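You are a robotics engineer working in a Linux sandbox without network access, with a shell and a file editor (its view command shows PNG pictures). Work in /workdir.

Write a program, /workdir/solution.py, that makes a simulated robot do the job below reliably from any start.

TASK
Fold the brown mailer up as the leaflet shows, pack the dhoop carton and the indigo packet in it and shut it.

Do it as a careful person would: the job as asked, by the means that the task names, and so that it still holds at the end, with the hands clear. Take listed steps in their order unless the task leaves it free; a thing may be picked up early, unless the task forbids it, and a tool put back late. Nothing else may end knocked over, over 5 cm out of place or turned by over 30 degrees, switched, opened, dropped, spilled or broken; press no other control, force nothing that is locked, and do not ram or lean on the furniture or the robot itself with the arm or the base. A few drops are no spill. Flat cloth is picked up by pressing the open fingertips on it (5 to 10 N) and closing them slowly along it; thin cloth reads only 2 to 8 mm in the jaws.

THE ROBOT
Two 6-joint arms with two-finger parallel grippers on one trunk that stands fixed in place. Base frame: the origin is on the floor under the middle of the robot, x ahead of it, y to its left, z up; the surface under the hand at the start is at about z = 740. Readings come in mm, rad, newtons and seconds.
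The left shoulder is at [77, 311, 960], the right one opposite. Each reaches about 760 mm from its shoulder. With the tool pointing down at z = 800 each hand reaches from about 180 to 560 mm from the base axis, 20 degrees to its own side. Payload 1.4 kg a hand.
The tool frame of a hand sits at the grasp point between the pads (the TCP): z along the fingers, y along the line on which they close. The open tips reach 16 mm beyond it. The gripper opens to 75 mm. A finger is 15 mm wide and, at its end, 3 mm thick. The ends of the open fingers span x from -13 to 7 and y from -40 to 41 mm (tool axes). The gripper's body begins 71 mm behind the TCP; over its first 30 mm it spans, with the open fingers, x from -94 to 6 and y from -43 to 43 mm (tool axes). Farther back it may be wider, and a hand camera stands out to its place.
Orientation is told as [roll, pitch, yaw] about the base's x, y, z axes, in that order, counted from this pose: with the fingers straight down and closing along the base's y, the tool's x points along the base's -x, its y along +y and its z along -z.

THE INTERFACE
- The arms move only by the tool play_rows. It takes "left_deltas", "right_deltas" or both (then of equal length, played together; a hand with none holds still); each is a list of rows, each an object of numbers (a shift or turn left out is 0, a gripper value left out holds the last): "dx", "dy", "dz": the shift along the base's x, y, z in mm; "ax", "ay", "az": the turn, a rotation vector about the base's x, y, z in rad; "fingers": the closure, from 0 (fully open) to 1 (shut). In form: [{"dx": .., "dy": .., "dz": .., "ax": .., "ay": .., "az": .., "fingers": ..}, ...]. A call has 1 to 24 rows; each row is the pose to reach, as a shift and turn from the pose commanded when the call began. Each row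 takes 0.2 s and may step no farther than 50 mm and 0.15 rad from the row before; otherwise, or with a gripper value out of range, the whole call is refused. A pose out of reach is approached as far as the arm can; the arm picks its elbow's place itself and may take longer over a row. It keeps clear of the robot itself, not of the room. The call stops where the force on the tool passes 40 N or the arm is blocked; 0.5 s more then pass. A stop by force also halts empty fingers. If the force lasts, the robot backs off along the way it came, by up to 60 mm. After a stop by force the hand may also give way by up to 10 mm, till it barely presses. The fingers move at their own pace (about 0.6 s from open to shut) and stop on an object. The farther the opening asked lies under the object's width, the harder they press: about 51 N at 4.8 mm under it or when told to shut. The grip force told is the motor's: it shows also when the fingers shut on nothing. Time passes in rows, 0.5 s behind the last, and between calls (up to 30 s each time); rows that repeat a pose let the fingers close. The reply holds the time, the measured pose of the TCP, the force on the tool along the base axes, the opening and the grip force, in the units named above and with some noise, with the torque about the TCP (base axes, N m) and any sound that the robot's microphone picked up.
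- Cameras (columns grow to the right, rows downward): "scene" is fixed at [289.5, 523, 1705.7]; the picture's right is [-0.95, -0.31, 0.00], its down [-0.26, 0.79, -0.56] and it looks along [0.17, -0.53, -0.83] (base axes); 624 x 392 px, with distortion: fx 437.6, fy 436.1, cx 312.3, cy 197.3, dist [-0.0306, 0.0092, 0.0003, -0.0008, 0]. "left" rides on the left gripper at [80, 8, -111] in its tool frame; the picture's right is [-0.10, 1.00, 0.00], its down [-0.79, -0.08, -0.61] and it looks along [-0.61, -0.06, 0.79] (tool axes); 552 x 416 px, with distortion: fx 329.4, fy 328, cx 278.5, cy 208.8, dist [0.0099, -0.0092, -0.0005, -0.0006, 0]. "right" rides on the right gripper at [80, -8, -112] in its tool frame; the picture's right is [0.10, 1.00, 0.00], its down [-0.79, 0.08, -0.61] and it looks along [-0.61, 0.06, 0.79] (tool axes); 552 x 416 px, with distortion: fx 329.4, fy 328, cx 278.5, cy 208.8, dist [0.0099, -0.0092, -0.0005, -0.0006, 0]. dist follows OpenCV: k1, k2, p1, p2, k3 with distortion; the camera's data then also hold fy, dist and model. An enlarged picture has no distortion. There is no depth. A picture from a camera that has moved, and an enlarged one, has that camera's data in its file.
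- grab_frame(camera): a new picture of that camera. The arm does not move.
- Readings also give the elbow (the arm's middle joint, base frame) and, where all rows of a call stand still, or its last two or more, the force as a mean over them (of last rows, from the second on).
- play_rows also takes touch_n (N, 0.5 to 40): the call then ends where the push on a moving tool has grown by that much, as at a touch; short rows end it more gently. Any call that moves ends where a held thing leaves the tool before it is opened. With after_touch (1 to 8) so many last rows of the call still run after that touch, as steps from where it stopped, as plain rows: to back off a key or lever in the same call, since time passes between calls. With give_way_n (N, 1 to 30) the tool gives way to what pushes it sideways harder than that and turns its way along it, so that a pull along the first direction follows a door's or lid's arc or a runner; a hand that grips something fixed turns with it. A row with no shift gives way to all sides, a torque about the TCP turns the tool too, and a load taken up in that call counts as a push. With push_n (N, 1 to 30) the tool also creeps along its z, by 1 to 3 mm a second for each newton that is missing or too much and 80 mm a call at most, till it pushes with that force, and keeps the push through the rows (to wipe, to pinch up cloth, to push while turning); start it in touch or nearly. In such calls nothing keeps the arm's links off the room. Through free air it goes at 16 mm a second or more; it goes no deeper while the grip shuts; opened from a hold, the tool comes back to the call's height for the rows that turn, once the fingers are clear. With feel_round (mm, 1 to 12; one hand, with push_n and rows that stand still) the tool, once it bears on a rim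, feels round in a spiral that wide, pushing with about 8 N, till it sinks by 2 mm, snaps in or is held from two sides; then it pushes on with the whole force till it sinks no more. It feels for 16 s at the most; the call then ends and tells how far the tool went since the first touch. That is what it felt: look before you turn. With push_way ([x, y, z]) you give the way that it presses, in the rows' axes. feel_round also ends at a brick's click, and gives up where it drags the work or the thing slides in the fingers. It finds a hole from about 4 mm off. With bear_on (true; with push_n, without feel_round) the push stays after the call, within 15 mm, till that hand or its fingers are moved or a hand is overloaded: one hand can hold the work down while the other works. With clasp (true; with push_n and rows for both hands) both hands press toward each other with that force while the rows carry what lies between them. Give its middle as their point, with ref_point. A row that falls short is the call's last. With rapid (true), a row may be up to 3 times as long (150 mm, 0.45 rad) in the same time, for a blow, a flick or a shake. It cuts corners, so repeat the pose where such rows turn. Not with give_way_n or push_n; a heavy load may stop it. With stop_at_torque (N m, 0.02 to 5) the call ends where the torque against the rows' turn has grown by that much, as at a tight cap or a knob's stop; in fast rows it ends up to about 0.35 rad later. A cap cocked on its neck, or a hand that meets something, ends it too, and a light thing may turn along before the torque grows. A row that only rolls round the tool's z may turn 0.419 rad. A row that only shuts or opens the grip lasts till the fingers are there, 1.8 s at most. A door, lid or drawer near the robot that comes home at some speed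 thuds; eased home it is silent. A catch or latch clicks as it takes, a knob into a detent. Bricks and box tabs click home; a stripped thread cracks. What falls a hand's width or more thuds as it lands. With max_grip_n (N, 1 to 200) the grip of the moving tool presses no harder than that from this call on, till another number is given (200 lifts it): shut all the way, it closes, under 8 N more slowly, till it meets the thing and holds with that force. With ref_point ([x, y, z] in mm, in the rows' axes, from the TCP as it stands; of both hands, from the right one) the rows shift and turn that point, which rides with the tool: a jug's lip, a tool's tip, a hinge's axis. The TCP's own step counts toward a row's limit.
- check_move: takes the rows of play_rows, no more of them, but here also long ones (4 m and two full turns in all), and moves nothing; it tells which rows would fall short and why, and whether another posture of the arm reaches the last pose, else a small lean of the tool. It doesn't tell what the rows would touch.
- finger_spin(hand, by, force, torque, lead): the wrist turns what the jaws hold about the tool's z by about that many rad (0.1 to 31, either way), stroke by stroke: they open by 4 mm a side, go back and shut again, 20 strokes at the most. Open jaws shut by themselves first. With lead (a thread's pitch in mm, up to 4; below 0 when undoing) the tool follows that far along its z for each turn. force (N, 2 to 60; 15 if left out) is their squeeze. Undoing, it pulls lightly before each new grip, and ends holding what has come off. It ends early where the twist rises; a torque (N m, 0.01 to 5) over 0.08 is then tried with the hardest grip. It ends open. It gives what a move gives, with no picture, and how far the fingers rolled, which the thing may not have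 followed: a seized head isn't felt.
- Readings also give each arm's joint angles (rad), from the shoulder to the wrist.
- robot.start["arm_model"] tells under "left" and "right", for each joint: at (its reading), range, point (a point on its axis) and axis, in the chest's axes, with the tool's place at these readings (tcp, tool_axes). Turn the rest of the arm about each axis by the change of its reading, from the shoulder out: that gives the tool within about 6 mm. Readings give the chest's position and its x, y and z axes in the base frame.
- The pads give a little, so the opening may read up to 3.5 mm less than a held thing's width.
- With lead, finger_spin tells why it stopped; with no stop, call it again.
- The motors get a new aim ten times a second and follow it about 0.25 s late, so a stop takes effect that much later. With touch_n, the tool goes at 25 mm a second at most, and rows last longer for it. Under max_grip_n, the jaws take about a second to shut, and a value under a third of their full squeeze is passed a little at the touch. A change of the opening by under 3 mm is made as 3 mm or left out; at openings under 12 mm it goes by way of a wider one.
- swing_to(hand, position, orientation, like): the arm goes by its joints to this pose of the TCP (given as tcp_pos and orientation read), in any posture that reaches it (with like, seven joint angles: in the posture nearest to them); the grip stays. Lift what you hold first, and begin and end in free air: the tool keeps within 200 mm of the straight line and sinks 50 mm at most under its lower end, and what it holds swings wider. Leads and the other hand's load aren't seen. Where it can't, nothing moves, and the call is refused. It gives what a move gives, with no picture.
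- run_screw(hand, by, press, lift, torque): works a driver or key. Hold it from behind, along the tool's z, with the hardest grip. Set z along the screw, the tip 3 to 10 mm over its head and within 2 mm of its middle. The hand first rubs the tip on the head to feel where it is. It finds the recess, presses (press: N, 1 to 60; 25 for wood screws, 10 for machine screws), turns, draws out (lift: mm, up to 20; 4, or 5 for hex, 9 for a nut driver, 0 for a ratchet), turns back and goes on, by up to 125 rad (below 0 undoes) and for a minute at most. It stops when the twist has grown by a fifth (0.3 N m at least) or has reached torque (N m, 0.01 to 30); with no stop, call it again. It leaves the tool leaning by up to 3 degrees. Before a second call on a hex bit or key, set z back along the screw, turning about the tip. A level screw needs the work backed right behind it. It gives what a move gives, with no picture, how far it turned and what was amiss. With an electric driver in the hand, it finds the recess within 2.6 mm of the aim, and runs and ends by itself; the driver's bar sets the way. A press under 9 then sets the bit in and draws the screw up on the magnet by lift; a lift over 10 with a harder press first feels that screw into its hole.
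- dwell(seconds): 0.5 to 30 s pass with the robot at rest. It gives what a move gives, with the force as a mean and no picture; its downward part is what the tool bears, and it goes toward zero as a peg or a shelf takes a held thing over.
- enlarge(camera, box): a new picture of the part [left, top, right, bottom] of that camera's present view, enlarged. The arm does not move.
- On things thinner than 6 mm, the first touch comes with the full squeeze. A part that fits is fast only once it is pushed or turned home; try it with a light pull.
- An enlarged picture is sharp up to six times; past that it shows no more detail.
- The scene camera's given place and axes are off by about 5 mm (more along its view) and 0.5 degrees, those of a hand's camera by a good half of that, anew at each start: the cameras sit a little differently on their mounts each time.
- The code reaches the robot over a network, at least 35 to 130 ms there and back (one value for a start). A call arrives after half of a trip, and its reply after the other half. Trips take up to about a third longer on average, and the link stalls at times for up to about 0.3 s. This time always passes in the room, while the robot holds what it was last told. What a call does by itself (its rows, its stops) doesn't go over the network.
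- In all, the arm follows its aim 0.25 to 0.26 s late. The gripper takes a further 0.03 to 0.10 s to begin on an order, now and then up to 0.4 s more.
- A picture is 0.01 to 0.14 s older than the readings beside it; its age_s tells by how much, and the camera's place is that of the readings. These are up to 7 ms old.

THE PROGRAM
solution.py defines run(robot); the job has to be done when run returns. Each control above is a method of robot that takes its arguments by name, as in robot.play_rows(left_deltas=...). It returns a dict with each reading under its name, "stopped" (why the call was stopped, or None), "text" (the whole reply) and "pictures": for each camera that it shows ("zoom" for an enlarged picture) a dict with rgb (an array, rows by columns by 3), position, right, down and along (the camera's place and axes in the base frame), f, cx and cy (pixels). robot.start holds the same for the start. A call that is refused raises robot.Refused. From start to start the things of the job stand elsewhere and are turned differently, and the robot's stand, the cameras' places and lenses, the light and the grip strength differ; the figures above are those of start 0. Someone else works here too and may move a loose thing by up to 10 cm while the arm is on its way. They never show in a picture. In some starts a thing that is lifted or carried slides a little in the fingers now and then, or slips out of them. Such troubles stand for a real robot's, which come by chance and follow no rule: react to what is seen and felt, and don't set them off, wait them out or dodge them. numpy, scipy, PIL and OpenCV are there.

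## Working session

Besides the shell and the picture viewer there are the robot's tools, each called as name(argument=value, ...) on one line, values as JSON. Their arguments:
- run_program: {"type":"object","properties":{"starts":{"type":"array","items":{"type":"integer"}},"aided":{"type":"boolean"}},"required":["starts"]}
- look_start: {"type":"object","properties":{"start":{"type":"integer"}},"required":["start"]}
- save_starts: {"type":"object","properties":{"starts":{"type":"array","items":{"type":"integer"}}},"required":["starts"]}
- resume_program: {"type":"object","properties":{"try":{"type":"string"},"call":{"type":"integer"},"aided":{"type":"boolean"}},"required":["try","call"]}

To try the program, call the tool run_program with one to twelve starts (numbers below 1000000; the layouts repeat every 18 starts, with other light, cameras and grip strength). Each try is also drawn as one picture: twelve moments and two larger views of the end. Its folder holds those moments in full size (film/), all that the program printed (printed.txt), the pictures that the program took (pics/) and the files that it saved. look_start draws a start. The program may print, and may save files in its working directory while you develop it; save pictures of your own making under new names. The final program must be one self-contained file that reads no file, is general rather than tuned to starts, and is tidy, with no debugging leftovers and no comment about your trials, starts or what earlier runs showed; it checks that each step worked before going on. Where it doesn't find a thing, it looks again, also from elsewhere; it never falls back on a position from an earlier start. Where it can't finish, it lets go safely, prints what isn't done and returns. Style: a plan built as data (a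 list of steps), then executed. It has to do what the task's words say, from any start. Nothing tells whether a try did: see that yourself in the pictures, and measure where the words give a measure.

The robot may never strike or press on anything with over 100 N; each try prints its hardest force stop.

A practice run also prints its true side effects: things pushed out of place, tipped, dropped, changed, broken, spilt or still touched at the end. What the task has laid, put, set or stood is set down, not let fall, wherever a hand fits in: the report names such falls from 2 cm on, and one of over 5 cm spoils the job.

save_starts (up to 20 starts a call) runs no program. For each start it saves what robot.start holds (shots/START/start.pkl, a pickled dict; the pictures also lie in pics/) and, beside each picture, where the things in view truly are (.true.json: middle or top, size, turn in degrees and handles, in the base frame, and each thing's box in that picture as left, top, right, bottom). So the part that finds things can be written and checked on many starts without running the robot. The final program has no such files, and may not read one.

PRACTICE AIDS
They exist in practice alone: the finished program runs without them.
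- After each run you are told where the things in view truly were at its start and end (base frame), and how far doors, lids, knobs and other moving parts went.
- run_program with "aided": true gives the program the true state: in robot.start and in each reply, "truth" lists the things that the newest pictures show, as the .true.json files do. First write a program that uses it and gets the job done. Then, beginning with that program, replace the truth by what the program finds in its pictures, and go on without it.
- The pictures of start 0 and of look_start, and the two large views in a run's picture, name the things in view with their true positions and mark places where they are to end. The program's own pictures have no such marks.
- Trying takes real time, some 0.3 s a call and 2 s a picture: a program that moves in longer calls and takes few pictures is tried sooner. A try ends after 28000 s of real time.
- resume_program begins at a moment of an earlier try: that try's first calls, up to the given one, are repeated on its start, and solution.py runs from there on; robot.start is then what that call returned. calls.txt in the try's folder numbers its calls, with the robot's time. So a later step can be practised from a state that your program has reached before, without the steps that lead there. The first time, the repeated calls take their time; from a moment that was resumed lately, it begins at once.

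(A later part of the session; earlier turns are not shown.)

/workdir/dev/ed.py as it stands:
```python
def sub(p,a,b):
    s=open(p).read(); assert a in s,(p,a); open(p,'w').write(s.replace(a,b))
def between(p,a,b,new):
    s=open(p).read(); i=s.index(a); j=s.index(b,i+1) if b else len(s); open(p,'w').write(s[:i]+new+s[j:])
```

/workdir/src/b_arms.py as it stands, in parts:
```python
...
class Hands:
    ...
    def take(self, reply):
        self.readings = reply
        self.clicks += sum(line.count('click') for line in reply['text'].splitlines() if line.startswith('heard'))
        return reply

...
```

```bash
cd /workdir && rm -rf /tmp/src_131 && cp -r src /tmp/src_131 && ./b && wc -l solution.py && OMP_NUM_THREADS=1 timeout 550 python3 dev/dry2.py 2>&1 | tail -40
```

```text
2250 solution.py
  pack the dhoop carton: [put (180, 15, 0) [395.   0. 743.] 0]
  pack the indigo packet: [put (0, 15, 0) [395.   0. 761.] 0]
--- 11: 309 calls 
  see that the dhoop carton is out of the way: [put (0, 15, 0) [480. 250. 740.] 0]
  raise the side flaps: [shelf l 5]
  fold up the front wall: [hand near dhoop 14] [lim lj4 0]
  pack the dhoop carton: [put (0, 15, 0) [395.   0. 743.] 0]
  pack the indigo packet: [put (0, 15, 0) [395.   0. 761.] 0]
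--- 12: 302 calls 
  see that the indigo packet is out of the way: [put (0, 15, 10) [ 555. -210.  740.] 0]
  fold up the front wall: [lim lj4 1]
  pack the dhoop carton: [put (180, 15, 0) [385.   0. 743.] 0]
  pack the indigo packet: [put (0, 15, 0) [385.   0. 761.] 0]
--- 13: 301 calls 
  see that the dhoop carton is out of the way: [put (0, 30, 0) [495. 285. 740.] 0]
  fold up the front wall: [lim lj4 1]
  pack the dhoop carton: [put (0, 15, 0) [385.   0. 743.] 0]
  pack the indigo packet: [put (180, 15, 0) [385.   0. 761.] 0]
--- 14: 292 calls 
  raise the side flaps: [shelf l 8]
  fold up the front wall: [lim lj4 0]
  pack the dhoop carton: [put (0, 15, 0) [385.   0. 743.] 0]
  pack the indigo packet: [put (0, 15, 0) [385.   0. 761.] 0]
--- 15: 289 calls 
  raise the side flaps: [shelf l 7]
  bring the blank to the work place: [hand near dhoop 0]
  fold up the front wall: [lim lj4 1]
  pack the dhoop carton: [put (0, 15, 0) [385.   0. 743.] 0]
  pack the indigo packet: [put (180, 15, 0) [385.   0. 761.] 0]
--- 16: 315 calls 
  see that the dhoop carton is out of the way: [put (0, 15, 0) [585. 280. 740.] 0]
  see that the indigo packet is out of the way: [put (0, 15, 0) [ 495. -334.  740.] 0]
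  fold up the front wall: [lim lj4 2]
  pack the dhoop carton: [put (0, 15, 0) [385.  -4. 743.] 0]
  pack the indigo packet: [put (0, 15, 0) [385.  -4. 761.] 0]
--- 17: 301 calls 
  see that the indigo packet is out of the way: [put (0, 15, 0) [ 525. -285.  740.] 0]
  fold up the front wall: [lim lj4 1]
  pack the dhoop carton: [put (180, 15, 0) [385.   0. 743.] 0]
  pack the indigo packet: [put (0, 15, 0) [385.   0. 761.] 0]
```

```bash
cd /workdir && cat src/b_arms.py
```

```text
# ---------------------------------------------------------------------------------------------------
# The arms
# ---------------------------------------------------------------------------------------------------

DOWN = np.diag([-1.0, 1.0, -1.0])
WIDEST = 75.0
TIP = 16.0
LINK_RADIUS = 36.0
CAMERA, GAZE = vec(80, 0, -111), vec(-0.44, 0, 0.9)      # in the tool frame
JOINTS = [0, 1, 3, 4, 5, 6]
JOINT_STIFFNESS = vec(70, 80, 80, 11, 9, 5)          # N m per rad
SHELF_FRONT, SHELF_TOP = 164.0, 862.0                # the plate that the shoulders stand on
SHOULDER_RADIUS = 68.0
FINGER_SECTIONS = [(TIP, -6, 2), (0, -21, 6), (-20, -39, 14), (-40, -60, 25), (-56, -94, 30)]  # z, least x, depth


def hand_turn(side, lean=0, ahead=0, spin=0):
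    """Fingers down, then spun, leant to the hand's own side, and pointed ahead."""
    sign = SIDES[side]
    return about(Y, -ahead) @ about(X, -sign * lean) @ about(Z, sign * spin) @ DOWN


def pointing(along, across):
    """The tool's turn with its z along one direction and its x toward another."""
    z = vec(*along) / np.linalg.norm(along)
    x = vec(*across) - z * (z @ across)
    x /= np.linalg.norm(x)
    return np.column_stack([x, np.cross(z, x), z])


def lookout(side, target, distance=340, lean=30, ahead=-10, spin=0):
    """The aim from which a hand's camera sees `target` well clear of the open fingers."""
    return Aim(target, hand_turn(side, lean, ahead, spin), WIDEST, contact=CAMERA + distance * GAZE)


def hand_parts(opening):
    """Corner points of the fingers' pieces, the palm, the motor and the camera, in the tool frame."""
    gap = opening / 2
    sections = [corners((x, 6), (gap, gap + depth), (z,)) for z, x, depth in FINGER_SECTIONS]
    fingers = [np.vstack(pair) * (1, sign, 1) for pair in zip(sections, sections[1:]) for sign in (1, -1)]
    return fingers + [corners((-94, 6), (-45, 45), (-88, -58)), corners((-94, 6), (-gap - 30, gap + 30), (-68, -56)),
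                      corners((-76, -13), (-31, 31), (-200, -88)), corners((-13, 93), (-20, 20), (-130, -106))]


@dataclass
class Aim:
    """A hand's goal: its `contact` point (tool frame) at `point`, pushing there with `force`."""
    point: np.ndarray
    turn: np.ndarray
    opening: float = None
    force: tuple = (0, 0, 0)
    contact: tuple = (0, 0, 0)

    @property
    def pose(self):
        return pose(self.turn, self.point - self.turn @ self.contact)

    def shifted(self, shift):
        return replace(self, point=self.point + shift)

    def backed(self, distance):
        return self.shifted(-distance * self.turn[:, 2])

    def pushing(self, force, at):
        """The same pose, with a force that acts at the point `at`."""
        return replace(self, point=at, force=force, contact=apply(np.linalg.inv(self.pose), at))


class Arm:
    """Kinematics of one arm. A posture is the true joint angles: the readings plus `offsets`."""

    def __init__(self, side, start):
        model = start['arm_model'][side]
        chest = pose(np.array(start['chest axes']).T, start['chest position'])
        self.home = np.array(model['at'])[JOINTS]
        self.low, self.high = np.array(model['range'])[JOINTS].T
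        self.points = apply(chest, model['point'])[JOINTS]
        self.axes = np.array(model['axis'])[JOINTS] @ chest[:3, :3].T
        self.axes /= np.linalg.norm(self.axes, axis=1, keepdims=True)
        self.tool = chest @ pose(Rotation.from_matrix(np.array(model['tool_axes']).T).as_matrix(), model['tcp'])
        self.offsets, self.base = np.zeros(6), np.eye(4)

    @cached_property
    def usual(self):
        return self.posture_for(Aim(vec(400, self.points[0, 1], TABLE + 190), DOWN))[0]

    def calibrated(self, offsets, miss):
        """The arm with errors in its joints' readings. In its usual posture they turn the hand,
        but displace it only by the small `miss`."""
        arm = copy(self)
        drift = difference(self.forward(self.usual + offsets), self.forward(self.usual))[:3]
        arm.offsets, arm.base = offsets, pose(point=miss - drift)
        arm.low, arm.high = self.low + offsets.clip(min=0), self.high + offsets.clip(max=0)
        return arm

    def chain(self, posture):
        """The tool's pose, and a point and the direction of each joint's axis."""
        moved, points, axes = self.base, [], []
        for point, axis, angle in zip(self.points, self.axes, posture - self.home):
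            points.append(apply(moved, point))
            axes.append(moved[:3, :3] @ axis)
            moved = moved @ swing(rotation(axis * angle), point)
        return moved @ self.tool, np.array(points), np.array(axes)

    def forward(self, posture):
        return self.chain(posture)[0]

    def jacobian(self, posture, point):
        _, points, axes = self.chain(posture)
        return np.vstack([np.cross(axes, point - points).T, axes.T])

    def inverse(self, target, posture, overrun=0):
        """The posture nearest to `target` that is found from a given one, and what it misses by.
        Where a joint is at its end, the tool's turn gives way more than its place."""
        weights, low, high = vec(1, 1, 1, 100, 100, 100), self.low - overrun, self.high + overrun
        for _ in range(60):
            reached = self.forward(posture)
            error = difference(target, reached) * weights
            slope = self.jacobian(posture, reached[:3, 3]) * weights[:, None]
            slope *= np.where(error @ slope > 0, posture < high, posture > low)
            step = np.linalg.solve(slope.T @ slope + 25 * np.eye(6), slope.T @ error)
            if np.abs(step).max() < 5e-5:
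                break
            posture = np.clip(posture + step * min(1, 0.4 / np.abs(step).max()), low, high)
        return posture, np.linalg.norm(error)

    def posture_read(self, tool, joints):
        """The posture in which the tool's pose and the joints read as given."""
        return self.inverse(self.base @ tool, joints, overrun=0.3)[0] + self.offsets

    def posture_for(self, aim):
        x, y, _ = aim.pose[:3, 3] - self.points[0]
        for roll in (0, -1.5, 1.5):
            posture, miss = self.inverse(aim.pose, vec(np.arctan2(y, x), 0.5, 1.5, 1, 1.57, roll))
            if miss < 1:
                break
        return posture, miss

    def forearm(self, posture):
        """Points along the middle of the links from the elbow to the wrist."""
        tool, joints, _ = self.chain(posture)
        wrist = apply(tool, (-45, 0, -166))
        return np.array([joints[2], joints[3], wrist + 1.5 * (joints[4] - wrist), wrist])

    def room(self, aim):
        """How easily an aim is taken: the least of its margins to the joints' ends, the shelf and the shoulder."""
        posture, miss = self.posture_for(aim)
        if miss > 1:
            return -miss - 30
        hand = apply(aim.pose, np.vstack(hand_parts(WIDEST)))
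        x, _, z = np.vstack([hand, self.forearm(posture) - LINK_RADIUS]).T
        return min(np.degrees(np.minimum(posture - self.low, self.high - posture)).min(),
                   np.maximum(x - SHELF_FRONT, z - SHELF_TOP).min() / 2,
                   (np.linalg.norm((hand - self.points[0])[:, :2], axis=1).min() - SHOULDER_RADIUS) / 2)

    def easiest(self, choices, aims):
        """The first choice whose aims are all easy to take, or else the least hard one."""
        rooms = []
        for choice in choices:
            rooms.append(min(map(self.room, aims(choice))))
            if rooms[-1] > 7:
                break
        return choices[np.argmax(rooms)]

    def command(self, posture, aim):
        """The pose to ask for: the soft joints must be aimed beyond the posture to give the force."""
        torques = self.jacobian(posture, aim.point)[:3].T @ aim.force / 1000
        return np.linalg.inv(self.base) @ self.forward(posture + torques / JOINT_STIFFNESS - self.offsets)


class Hands:
    """Plays aims on the robot and keeps its last readings."""

    def __init__(self, robot):
        self.robot = robot
        self.arms = {side: Arm(side, robot.start) for side in SIDES}
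        self.readings = robot.start
        self.commanded = {side: arm.tool for side, arm in self.arms.items()}
        self.unsure = set()
        self.clicks = 0

    def read_pose(self, side):
        turn = Rotation.from_euler('xyz', self.readings[f'{side}_orientation']).as_matrix() @ DOWN
        return pose(turn, self.readings[f'{side}_tcp_pos'])

    def joints(self, side):
        return np.array(self.readings[f'{side}_joint angles'])[JOINTS]

    def posture(self, side):
        return self.arms[side].posture_read(self.read_pose(side), self.joints(side))

    def tool(self, side):
        """Where the tool truly is."""
        return self.arms[side].forward(self.posture(side))

    def here(self, side, opening=None):
        tool = self.tool(side)
        return Aim(tool[:3, 3], tool[:3, :3], opening)

    def opening(self, side):
        return self.readings[f'{side}_width']

    def force(self, side):
        return np.linalg.norm(self.readings[f'{side}_ft_force'])

    def parts(self, side):
        """Corner points of the pieces of a hand and of its forearm, in the base frame."""
        tool = self.tool(side)
        ends = self.arms[side].forearm(self.posture(side))[:, None] + LINK_RADIUS * corners(*[(-1, 1)] * 3)
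        return ([apply(tool, part) for part in hand_parts(self.opening(side))]
                + [np.vstack(pair) for pair in zip(ends, ends[1:])])

    def wait(self, seconds):
        self.take(self.robot.dwell(seconds=seconds))

    def take(self, reply):
        self.readings = reply
        self.clicks += sum(line.count('click') for line in reply['text'].splitlines() if line.startswith('heard'))
        return reply

    def set_jaws(self, sides, opening, grip=200, rest=1):
        """The jerk of the jaws on the card can count as a knock, which takes the push off both hands.
        It is then put on again, once."""
        poses = dict(self.commanded)
        work_jaws = partial(self.play, {side: [(poses[side], opening)] for side in sides}, 45, rest, max_grip_n=grip)
        try:
            work_jaws()
        except Trouble:
            self.play({side: [(poses[side], None)] for side in SIDES}, 4, 2)
            work_jaws()

    def release(self, side, opening):
        """Takes the push off a hand, so that it doesn't jump, and opens it."""
        self.move({side: [self.here(side)]}, step=10)
        self.set_jaws([side], opening, rest=2)

    def pinch(self, sides, least=1.0, most=4.5, grip=200):
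        """Shuts the jaws and makes sure that something of the right thickness is between them."""
        self.set_jaws(sides, 0, grip, rest=1 if grip > 50 else 8)
        self.check_grip(sides, least, most)

    def pinch_lightly(self, side):
        """Thin card is first met with the full squeeze, which doesn't always ease off again."""
        for _ in range(5):
            self.set_jaws([side], 0, grip=4, rest=14)
            self.check_grip([side])
            if self.readings[f'{side}_grip_force'] < 10:
                break
            self.set_jaws([side], 14, rest=2)

    def check_grip(self, sides, least=1.0, most=4.5):
        for side in sides:
            if not least < self.opening(side) < most:
                raise Trouble(f'the {side} hand holds {self.opening(side)} mm')

    def move(self, paths, step=40, rest=1, **options):
        """Takes each hand straight from aim to aim, `step` mm a row, and rests at the last."""
        stations = {}
        for side, aims in paths.items():
            arm, posture = self.arms[side], self.posture(side)
            stations[side] = []
            for aim in aims:
                source = arm.forward(posture)
                twist = difference(aim.pose, source)
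                for share in np.linspace(0, 1, 2 + int(np.linalg.norm(twist[3:]) / 0.3))[1:]:
                    posture, _ = arm.inverse(nudged(source, twist * share), posture)
                stations[side].append((arm.command(posture, aim), aim.opening))
        self.play(stations, step, rest, **options)

    def insist(self, side, aim, axes=(1, 1, 1), within=2):
        """Aims on by what the hand still misses along some axes, to get through a resistance of unknown size."""
        for _ in range(4):
            miss = difference(aim.pose, self.tool(side)) * (*axes, 0, 0, 0)
            if np.linalg.norm(miss) > within:
                self.play({side: [(nudged(self.commanded[side], miss), None)]}, 4, 2)

    def travel(self, aims, rest=2):
        """Takes each hand to one aim through free air, joint by joint."""
        stations = {}
        for side, aim in aims.items():
            arm = self.arms[side]
            way = np.linspace(self.posture(side), arm.posture_for(aim)[0], 5)[1:]
            stations[side] = [(arm.command(posture, aim), aim.opening) for posture in way]
        self.play(stations, 45, rest)
        for side in sorted(self.unsure & set(aims)):
            self.restate(side, stations[side][-1][0])

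    def restate(self, side, goal):
        """Rows count from the commanded pose, which is known only roughly after a stop. So it is given anew."""
        angles = Rotation.from_matrix(goal[:3, :3] @ DOWN).as_euler('xyz')
        self.take(self.robot.swing_to(hand=side, position=goal[:3, 3].tolist(), orientation=angles.tolist(),
                                      like=self.readings[f'{side}_joint angles']))
        self.commanded[side] = goal
        self.unsure.remove(side)

    def play(self, stations, step, rest, **options):
        """Takes the hands through commanded poses, each with an opening, in as many calls as it takes."""
        for _ in range(25):
            rows = {side: path + path[-1:] * rest for side, path in self.rows_through(stations, step).items()}
            done = self.play_once({side: path[:24] for side, path in rows.items()}, options)
            stations, step, rest = {side: path[done:] for side, path in rows.items()}, 45, 0
            if not all(stations.values()):
                return
        raise Trouble('the hands do not get on')

    def rows_through(self, stations, step):
        rows = {side: [(self.commanded[side], None)] for side in stations}
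        for goals in zip(*stations.values()):
            twists = [difference(goal, rows[side][-1][0]) for side, (goal, _) in zip(stations, goals)]
            count = 1 + int(max(max(np.linalg.norm(t[:3]) / step, np.linalg.norm(t[3:]) / 0.13) for t in twists))
            for side, twist, (_, opening) in zip(stations, twists, goals):
                source = rows[side][-1][0]
                rows[side] += [(nudged(source, twist * (k + 1) / count), opening) for k in range(count)]
        return {side: path[1:] for side, path in rows.items()}

    def play_once(self, rows, options):
        """Makes one call and keeps track of the commanded poses. Returns the number of rows that are done with."""
        leads = {side: difference(self.commanded[side], self.read_pose(side)) for side in rows}
        deltas = {f'{side}_deltas': [self.row(side, *goal) for goal in path] for side, path in rows.items()}
        reply = self.take(self.robot.play_rows(**deltas, **options))
        if reply['stopped']:
            self.commanded = {side: self.read_pose(side) for side in SIDES}
            self.unsure = set(SIDES)
            if 'left the tool' not in reply['stopped']:
                raise Trouble(reply['stopped'])
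            return int(re.search(r'row (\d+)', reply['stopped'])[1]) - 1
        short = re.findall(r'(left|right) hand out of reach.*?row (\d+)(.*?)short by ([\d.]+) mm and ([\d.]+)', reply['text'])
        done = int(short[0][1]) if short else max(map(len, rows.values()))
        before = self.commanded | {side: path[done - 2][0] for side, path in rows.items() if done > 1}
        self.commanded |= {side: path[done - 1][0] for side, path in rows.items()}
        for side, _, reason, distance, angle in short:
            self.unsure.add(side)
            if 'would meet' in reason:      # the arm has stopped on its way
                back = difference(before[side], self.commanded[side])
                length = np.linalg.norm(back[:3]) + 100 * np.linalg.norm(back[3:]) + 1e-6
                share = min(1, (float(distance) + 100 * float(angle)) / length)
                self.commanded[side] = nudged(self.commanded[side], back * share)
            else:
                self.commanded[side] = nudged(self.read_pose(side), leads.get(side, np.zeros(6)))
        for side, _, _, distance, _ in short:
            if float(distance) > 20:
                raise Trouble(f'the {side} hand could not get to its aim')
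        return done

    def row(self, side, goal, opening):
        row = dict(zip(('dx', 'dy', 'dz', 'ax', 'ay', 'az'), difference(goal, self.commanded[side]).tolist()))
        if opening is not None:
            row['fingers'] = float(np.clip(1 - opening / WIDEST, 0, 1))
        return row
```

```bash
cd /workdir && cat src/z_plan.py && cat src/f_job.py
```

```text
# ---------------------------------------------------------------------------------------------------
# The plan
# ---------------------------------------------------------------------------------------------------

ATTEMPTS = 4


@dataclass
class Step:
    name: str
    act: Callable
    done: Callable
    halfway: tuple = ()      # folds with which a failed attempt may leave the mailer


def folded(crease, least):
    return lambda job: job.box[crease] > least


def latched(side):
    return lambda job: side in job.latched


def rocked():
    return [dict(back=30)] + [dict(back=angle, pitch=angle) for angle in (24, 28, 32)]


def half_rolled(side):
    return [dict(zip((f'{side}_outer', f'{side}_top', f'{side}_inner'), folds))
            for folds in ((40, 0, 34), (50, 35, 70), (50, 55, 40), (68, 35, 75), (88, 65, 112))]


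def half_shut():
    return [dict(lid=lid, flap=flap, left_wing=103, right_wing=103)
            for lid, flap in ((-15, 0), (15, 0), (15, 60), (54, 0), (54, 60), (70, 100))]


def cleared(item):
    return lambda job: item in job.cleared


def packed(item):
    return lambda job: item in job.packed


PLAN = [
    Step('find the blank', calibrate, lambda job: job.room is not None),
    *(Step(f'see that the {item.name} is out of the way', partial(clear_the_way, item=item), cleared(item))
      for item in (DHOOP, INDIGO)),
    Step('raise the side flaps', raise_side_flaps, side_flaps_raised),
    Step('bring the blank to the work place', bring_to_place, at_work_place),
    Step('crease the back wall', crease_back_wall, folded('back', 20), rocked()),
    Step('fold up the front wall', fold_front_wall, folded('front', 72), rocked()),
    Step('fold up the back wall', fold_back_wall, back_wall_folded,
         [dict(back=30, lid=0), dict(back=30, lid=45), dict(back=55, lid=0)]),
    *(Step(f'fold in the {side} {wall} ear', partial(fold_ear, side=side, wall=wall), folded(f'{side}_{wall}_ear', 76))
      for side in SIDES for wall in ('back', 'front')),
    *(Step(f'fold the {side} side wall', partial(fold_side, side=side), latched(side), half_rolled(side))
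      for side in SIDES),
    Step('bring the mailer to the middle', bring_to_middle, in_the_middle),
    *(Step(f'pack the {item.name}', partial(pack, item=item), packed(item)) for item in (DHOOP, INDIGO)),
    Step('fold the wings', fold_wings, folded('right_wing', 90),
         [dict(lid=-20, left_wing=left, right_wing=right) for left, right in ((0, 0), (103, 0), (103, 103))]),
    Step('shut the lid', shut_lid, folded('lid', 85), half_shut()),
]


def let_go(job):
    """Sets down what is carried. Then each hand, a holding one last, is eased, opened and drawn back and up."""
    hands, holding = job.hands, list(job.holds)
    job.holds.clear()
    with suppress(*job.mishaps):
        put_back(job)
    for side in [side for side in SIDES if side not in holding] + holding[::-1]:
        with suppress(*job.mishaps):
            hands.release(side, min(WIDEST, max(hands.opening(side) + 8, 24)))
        for _ in range(2):
            here = hands.here(side)
            if here.point[2] < TABLE + 165:
                with suppress(*job.mishaps):
                    hands.move({side: [here.backed(70), here.backed(70).shifted(100 * Z)]}, step=20)


def take_stock(job, step):
    let_go(job)
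    if job.room is not None:
        box = job.box.but(pitch=0)
        job.look_over(box, others=[box.but(**folds) for folds in step.halfway], x=25, y=25, yaw=10,
                      **dict.fromkeys(CREASES, 20))


def carry_out(job, step):
    for job.attempt in range(ATTEMPTS):
        try:
            if job.attempt:
                take_stock(job, step)
            if not step.done(job):
                step.act(job)
            if step.done(job):
                return True
            print(f'{step.name}: it did not work')
        except job.mishaps as trouble:
            print(f'{step.name}: {trouble}')
    return False


def run(robot):
    job = Job(robot)
    for index, step in enumerate(PLAN):
        if not carry_out(job, step):
            let_go(job)
            print('Not done:', '; '.join(each.name for each in PLAN[index:]))
            break
# ---------------------------------------------------------------------------------------------------
# What the steps share
# ---------------------------------------------------------------------------------------------------

CAMERA_DOUBT = (1, 1, 1, 0.004, 0.004, 0.004)
AJAR = 36          # the opening with which a panel is met and left
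FLAP_REST, FLAP_HELD = 34, 66


def over(box, point, turn, opening=None, force=(0, 0, 0), contact=(0, 0, 0)):
    """An aim that is given in the mailer's level frame."""
    axes = box.ground[:3, :3]
    return Aim(apply(box.ground, point), axes @ turn, opening, axes @ force, contact)


def by_faces(box, panel, spot, along, across, opening=0, down=0):
    """The aim that has a panel between the pads. The spot and the directions are those on the flat blank."""
    return Aim(box.point(panel, *spot), box.axes(panel) @ pointing((*along, 0), (*across, 0)), opening, -down * Z)


def by_side_flap(box, side, angle, opening=0, down=0, tilt=5):
    """The aim that has a side's inner wall between the pads, folded by `angle` from the outer wall."""
    sign = SIDES[side]
    return by_faces(box.but(side, top=0, inner=angle), f'{side}_inner', (0, sign * (INNER_V + 42)),
                    (sin(tilt), -sign * cos(tilt)), (-1, 0), opening, down)


def way_to_flap(box, side, tilt):
    """Five aims: steep open jaws come in along a side flap, then shut as they lift it."""
    angle, flap = box[f'{side}_top'] + box[f'{side}_inner'], f'{side}_inner'
    meeting = replace(by_side_flap(box, side, 58, AJAR + 2, tilt=tilt),
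                      point=by_side_flap(box, side, max(36, angle + 3)).point)
    outside = meeting.point + 50 * SIDES[side] * box.axes(flap)[:, 1]
    return [replace(meeting, point=outside + 25 * box.axes('floor')[:, 2]), replace(meeting, point=outside), meeting,
            by_side_flap(box, side, 58, tilt=tilt), by_side_flap(box, side, FLAP_HELD, down=2, tilt=tilt)]


class Eyes:
    """Turns the hand cameras' pictures into views."""

    def __init__(self, robot, hands):
        self.robot, self.hands = robot, hands
        self.told = {side: np.linalg.inv(arm.tool) @ camera_pose(robot.start['pictures'][side])
                     for side, arm in hands.arms.items()}
        self.mounts = dict(self.told)

    def view(self, side):
        picture = self.robot.grab_frame(camera=side)['pictures'][side]
        arm = self.hands.arms[side]
        posture = arm.posture_read(camera_pose(picture) @ np.linalg.inv(self.told[side]), self.hands.joints(side))
        view = View(picture, arm.forward(posture) @ self.mounts[side],
                    self.hands.parts(side)[:-3] + self.hands.parts(OTHER[side]))
        view.joints = posture - arm.offsets
        return view


class Job:
    """What is known about the things, and the acts that several steps use."""

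    def __init__(self, robot):
        self.hands = Hands(robot)
        self.eyes = Eyes(robot, self.hands)
        self.mishaps = Trouble, robot.Refused, ValueError      # the last from a fit that breaks down
        self.box = Shape.flat(x=400)
        self.room = None     # the least and the greatest x of the blank as found: so much of the table is free
        self.lane = None     # the y at which the mailer is folded
        self.holds = {}      # for each hand that holds the mailer, its pose in the frame of the floor
        self.latched = set()
        self.items = {}      # where each item was seen last
        self.cleared = set()     # the items that were seen to be out of the way
        self.load = None     # the item that is being carried, with the hand and the grasp
        self.packed = []
        self.attempt = 0     # how often the present step has been tried before

    def look(self, expected=None, sides=SIDES, others=(), **doubts):
        """Fits the mailer to new pictures from where the hands are. `others` are further shapes that it may have."""
        expected = expected or self.box
        views = [self.eyes.view(side) for side in sides]
        doubts = dict(x=10, y=10, yaw=4) | {name: 8 for name in CREASES if expected[name]} | doubts
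        fits = [self.fit(views, shape, shape, doubts) for shape in (expected, *others)]
        if all(fit.quality < 0.6 for fit in fits):
            doubts |= dict(x=100, y=100, yaw=30)
            fits.append(self.fit(views, scan_table(views, expected, 120), expected, doubts))
        fit = max(fits, key=lambda each: each.quality)
        if fit.quality < 0.4:
            raise Trouble('the mailer is not to be made out')
        self.box = fit.shape
        return fit

    @staticmethod
    def fit(views, start, expected, doubts):
        shape, _ = search_shape(views, start, expected, doubts, (16, 8, 4, 2))
        return fit_edges([copy(view) for view in views], shape, expected, doubts, CAMERA_DOUBT)

    def look_over(self, expected=None, ahead=10, **options):
        """Takes the free hands up to where they see the mailer, so far `ahead` of its middle, and looks."""
        self.box = expected or self.box
        middle = apply(self.box.ground, (ahead, 0, 30))
        self.hands.travel({side: lookout(side, middle) for side in SIDES if side not in self.holds})
        return self.look(**options)

    def held(self, box, side, down=0):
        """The aim of a holding hand that has the mailer's floor where `box` has it."""
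        tool = box.frame('floor') @ self.holds[side]
        return Aim(tool[:3, 3], tool[:3, :3], 0, -down * Z)

    def note_hold(self, side):
        self.holds[side] = np.linalg.inv(self.box.frame('floor')) @ self.hands.tool(side)

    def hold_flaps(self, sides, tilt=None):
        """Grips side flaps by their faces, which holds the whole mailer."""
        box, ways = self.box, {}
        for side in [side for side in sides if side not in self.holds]:
            tilts = [tilt] if tilt else (5, -10, 20, -20, 30, -30, 40)
            way = partial(way_to_flap, box, side)
            ways[side] = way(self.hands.arms[side].easiest(tilts, way))
        if not ways:
            return
        self.hands.travel({side: way[0] for side, way in ways.items()})
        self.hands.move({side: way[1:3] for side, way in ways.items()}, step=25)
        self.hands.move({side: way[3:] for side, way in ways.items()}, step=8, rest=3)
        self.hands.check_grip(ways)
        for side, way in ways.items():
            self.holds[side] = np.linalg.inv(box.frame('floor')) @ way[-1].pose
            self.box = self.box.but(side, top=0, inner=FLAP_HELD)

    def let_flaps_go(self, sides):
        ways = {}
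        for side in [side for side in sides if side in self.holds]:
            tilt = np.degrees(np.arcsin(self.holds.pop(side)[0, 2]))
            self.box = self.box.but(side, inner=FLAP_REST)
            ways[side] = way_to_flap(self.box, side, tilt)[::-1]
        if ways:
            self.hands.move({side: way[2:3] for side, way in ways.items()}, step=8)
            self.hands.move({side: way[3:] for side, way in ways.items()}, step=25, rest=0)

    def carry(self, shapes, down=0, step=40):
        """Takes the mailer through the given places with the hands that hold it."""
        openings = {side: self.hands.opening(side) for side in self.holds}
        self.hands.move({side: [self.held(box, side, down) for box in shapes] for side in self.holds}, step)
        for side, opening in openings.items():
            self.hands.check_grip([side], opening / 2, opening + 3)
        self.box = shapes[-1]
```

```bash
cd /workdir && cat src/h_walls.py
```

```text
# ---------------------------------------------------------------------------------------------------
# Steps: the front and back walls and their ears
# ---------------------------------------------------------------------------------------------------

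SETTING_TIME = 13    # seconds for which a crease is held


def placed(job, x, **changes):
    """The mailer square to the robot and as near to `x` as the free part of the table allows.
    The leaflet's stand leans back, so raised panels may reach farther."""
    box = job.box.but(x=0, y=job.lane, yaw=0, z=0, roll=0, pitch=0).but(**changes)
    nearest = job.room[0] + 35 + FLOOR_U * np.interp(box['pitch'], (0, 25), (1, -1))
    reach = ((box.outline() - TABLE * Z) @ (1, 0, -0.5)).max()
    return box.but(x=max(nearest, min(x, job.room[1] + 15 - reach)))


def cramped(job):
    """From 0 to 1: how near to the shelf the flat blank has to lie."""
    return np.interp(placed(job, 340, back=0, lid=0)['x'], (290, 340), (1, 0))


def hold_for_tipping(job, sides):
    job.hold_flaps(sides, tilt=15 - 6 * cramped(job))


def way_between(box, place):
    return [box.but(**{name: box[name] + (place[name] - box[name]) * share for name in ('x', 'y', 'yaw')})
            for share in np.linspace(0, 1, 5)]


def lies_at(box, place, within):
    return np.hypot(box['x'] - place['x'], box['y'] - place['y']) < within and abs(box['yaw']) < within / 3


def keep_at(job, place, within=21):
    """Takes the mailer to a place, if it has strayed from there, with the hands that hold it."""
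    if not lies_at(job.box, place, within):
        job.carry(way_between(job.box, place)[1:], down=1, step=12)
        job.look_over()


def raise_side_flaps(job):
    """Squeezes the blank between two fingertips, so that its side flaps rise and can be gripped.
    The lowest corner of each fingertip leads, since it has only the card's edge to bear on."""
    hands, root, top = job.hands, 161, 66
    length, first_lean = END_V - root, (5, 10, 0)[job.attempt % 3]

    def tip(side, ahead, out, height, lean=first_lean, inward=0, down=0):
        sign, leading = SIDES[side], np.sign(ahead)
        return over(job.box, (0, sign * out, height), hand_turn(side, lean, ahead, 12 * leading), WIDEST,
                    (0, -sign * inward, -down), (5 * leading, 38 * sign, TIP))

    def tips(path):
        return {side: [tip(side, aheads[side], *each) for each in path] for side in SIDES}

    def on_arc(angle, tangential=3.3):
        slant, lean = 0.4 * angle, min(first_lean + angle / 2, 15 + angle / 5)
        force = min(9, tangential / sin(angle - slant))
        return root + length * cos(angle), length * sin(angle), lean, force * cos(slant), force * sin(slant)

    job.look_over()
    hover, beside, away = (END_V + 14, 80), (END_V + 14, 8), (END_V + 15, 110, 20)
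    aheads = {side: hands.arms[side].easiest((10, -10, 20, -20), lambda ahead: [
        tip(side, ahead, *each) for each in (beside, on_arc(top), away)]) for side in SIDES}
    hands.travel({side: tip(side, aheads[side], *hover) for side in SIDES})
    job.look()
    hands.move(tips([hover, beside]), rest=0)
    hands.move(tips([(out, 0, first_lean, inward, 4) for out, inward in ((END_V + 12, 0), (END_V, 2), (END_V, 8))]), step=8)
    hands.move(tips([on_arc(angle) for angle in np.linspace(0, top, 8)[1:]]), step=12, rest=3)
    hands.move(tips([on_arc(50, 0), on_arc(30, 0), (END_V + 15, 45, 20), away]), step=20)
    job.look_over(job.box.but(left_inner=25, right_inner=25), left_inner=15, right_inner=15)


def side_flaps_raised(job, least=14):
    return all(job.box[f'{side}_top'] + job.box[f'{side}_inner'] > least for side in SIDES)


def bring_to_place(job):
    if job.attempt and not side_flaps_raised(job, 17):
        raise_side_flaps(job)
    job.hold_flaps(SIDES)
    job.carry(way_between(job.box, placed(job, 340))[1:], step=15)
    job.let_flaps_go(SIDES)
    job.look_over()


def at_work_place(job):
    return lies_at(job.box, placed(job, 340), 30) and side_flaps_raised(job, 23)


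def crease_back_wall(job):
    """Tips the floor up about the back crease, while the table keeps the back wall and the lid down."""
    x = 340 - 45 * cramped(job)
    hold_for_tipping(job, SIDES)
    job.carry([placed(job, x - 1.6 * angle, pitch=angle, back=angle) for angle in np.linspace(0, 66, 8)], down=3)
    job.hands.wait(10)
    job.carry([placed(job, x - nearer, pitch=angle, back=angle) for nearer, angle in ((65, 56), (20, 52))], down=1.5)


def fold_front_wall(job):
    """The right hand offers the front wall to the left, which folds it till its ears meet the side walls."""
    hands = job.hands

    def by_wall(box, opening=0, down=0):
        return by_faces(box, 'front', (-FLOOR_U - 54, 36), (cos(36), -sin(36)), Y[:2], opening, down)

    def tipped(front):
        pitch = max(0, (45 + 7 * cramped(job)) * (1 - front / 88))
        return placed(job, 338, front=front, pitch=pitch, back=max(pitch, 30))

    hold_for_tipping(job, ['right'])
    job.carry([tipped(job.box['front'])], down=1)
    job.let_flaps_go(['left'])
    hands.move({'left': [by_wall(job.box, 52).backed(70), by_wall(job.box, 52)]})
    hands.pinch(['left'])
    shapes = [tipped(front) for front in np.linspace(job.box['front'], 88, 5)]
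    hands.move({'left': [by_wall(box, down=2.5) for box in shapes], 'right': [job.held(box, 'right', 2) for box in shapes]})
    box = job.box = shapes[-1]
    hands.move({'left': [by_wall(box.but(front=front), down=2.5) for front in (105, 125, 141)]})
    hands.wait(SETTING_TIME)
    hands.move({'left': [by_wall(box.but(front=front), down=1) for front in (120, 100, 84)]}, rest=0)
    hands.set_jaws(['left'], AJAR)
    hands.move({'left': [by_wall(box.but(front=84), AJAR).backed(70)]})
    job.look_over(box.but(front=82))


def fold_back_wall(job):
    """The left hand folds the back wall by the lid, which it then bends back out of the way. The lid's crease
    would give before the wall's, so the wall is pulled up by its top edge while the right hand holds the floor."""
    hands = job.hands

    def by_wing(box, opening=0, back=0):
        aim = by_faces(box, 'left_wing', (180, 104 + back), (-cos(62), -sin(62)), (-1, 0), opening)
        if opening:     # open jaws come in steeper than the lid stands, to keep the wrist off the table
            aim.turn = about(box.ground[:3, 1], min(0, box['back'] + box['lid'] - box['pitch'] - 77)) @ aim.turn
        return aim

    def shaped(back, lid, pitch=0):
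        """`lid` counts from the table."""
        return placed(job, 385, back=back, lid=lid - back + pitch, pitch=pitch)

    def raised(back, pitch=0):
        return shaped(back, np.clip(back - pitch + 6 + 1.6 * bent, 68, 126), pitch)

    def pressing(box, down, pull=0):
        """A lid that is bent forward already needs a harder pull."""
        force = vec(-pull * np.interp(bent, (0, 30), (1, 1.6)), 0, -down)
        return by_wing(box).pushing(force, box.point('back', LID_U, 70, 0))

    def leading(box):
        """The mailer trails the hand that holds it."""
        return box.but(x=box['x'] + 12)

    if job.attempt:
        job.look_over(ahead=120, others=[job.box.but(back=35, lid=lid) for lid in (0, 45)], back=10, lid=20)
    hold_for_tipping(job, ['right'])
    back, bent, tip = job.box['back'], max(0, job.box['lid']), min(0, job.box['back'] + job.box['lid'] - 68)
    job.carry([leading(placed(job, 385))], step=12)
    hands.travel({'left': over(job.box, (-12, 220, 220), hand_turn('left', 30, 0, -40), 71, contact=(0, 0, TIP))})
    job.carry([placed(job, 388, pitch=pitch) for pitch in (tip / 2, tip)], down=1, step=20)
    hands.move({'left': [by_wing(job.box, 71, back=62), by_wing(job.box, 71)]})
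    hands.move({'left': [by_wing(job.box)]})
    hands.check_grip(['left'])
    path = [(raised(back + (max(back, 76) - back) * share, tip * (1 - share)), 0.5 + share / 2, 1.8 * share)
            for share in np.linspace(0, 1, 4)]
    path += [(raised(back), down, pull) for back, down, pull in ((90, 4, 2.8), (104, 6, 2.8), (118, 6, 2.2))]
    path += [(shaped(back, lid), *forces) for back, lid, *forces in (
        (132, 130, 6, 1.5), (141, 132, 9, 0.5), (141, 120, 14), (141, 105, 15), (141, 88, 15), (141, 70, 15))]
    hands.move({'left': [pressing(*each) for each in path],
                'right': [job.held(leading(box), 'right', 1) for box, *_ in path]}, step=17)
    job.box = path[-1][0]
    job.let_flaps_go(['right'])
    hands.wait(SETTING_TIME - 3)
    hands.move({'left': [pressing(shaped(back, lid), down)
                         for back, lid, down in ((141, 85, 8), (120, 75, 3), (100, 70, 1), (90, 70, 0))]})
    clear = by_wing(shaped(90, 70), WIDEST, back=70)
    hands.move({'left': [by_wing(shaped(90, 70), WIDEST)] * 2 + [clear, clear.shifted(vec(-50, 25, 70))]}, step=20)
    job.look_over(shaped(80, 44).but(left_back_ear=-8, right_back_ear=-8), others=[shaped(30, 75)])


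def back_wall_folded(job):
    return job.box['back'] > 72 and job.box['lid'] < -15


def fold_ear(job, side, wall):
    """Swings an ear in by its faces, while the other hand holds the mailer."""
    hands, sign, ear = job.hands, SIDES[side], f'{side}_{wall}_ear'
    spot, along, across = {'back': ((FLOOR_U + 47, 126 * sign), (-cos(35), -sin(35) * sign), (0, sign)),
                           'front': ((-FLOOR_U - 48, 126 * sign), (1, 0), (0, -sign))}[wall]

    def by_ear(angle, opening=0, upright=88):
        return by_faces(job.box.but(**{ear: angle, wall: upright}), ear, spot, along, across, opening)

    if OTHER[side] not in job.holds:
        job.hold_flaps([OTHER[side]])
        job.let_flaps_go([side])
        job.look_over()
    keep_at(job, placed(job, 385))
    first, resting = max(job.box[ear], 0 if wall == 'back' else 12), job.box[wall] + 3     # the wrist turns no farther
    meeting = replace(by_ear(first, 30 if wall == 'back' else 40, resting), point=by_ear(job.box[ear], 0, resting).point)
    hands.travel({side: meeting.backed(75)})
    hands.move({side: [meeting]}, step=25)
    hands.move({side: [by_ear(first)]})
    hands.check_grip([side])
    hands.move({side: [by_ear(angle) for angle in np.linspace(first, 146, 8)]})
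    hands.wait(SETTING_TIME)
    hands.move({side: [by_ear(115), by_ear(88, upright=resting)]}, rest=0)
    hands.set_jaws([side], 30)
    hands.move({side: [by_ear(88, 30, resting).backed(70)]})
    job.look_over(job.box.but(**{ear: 86}))
```

```bash
cd /workdir && python3 - <<'E'
import sys; sys.path.insert(0,'dev')
from ed import *
sub('src/b_arms.py', """        self.take(self.robot.swing_to(hand=side, position=goal[:3, 3].tolist(), orientation=angles.tolist(),
                                      like=self.readings[f'{side}_joint angles']))
        self.commanded[side] = goal
        self.unsure.remove(side)
""", """        with suppress(self.robot.Refused):
            self.take(self.robot.swing_to(hand=side, position=goal[:3, 3].tolist(), orientation=angles.tolist(),
                                          like=self.readings[f'{side}_joint angles']))
            self.commanded[side] = goal
            self.unsure.remove(side)
""")
E
./b && rm -rf /tmp/src_132 && cp -r src /tmp/src_132
```

```text
(no output)
```

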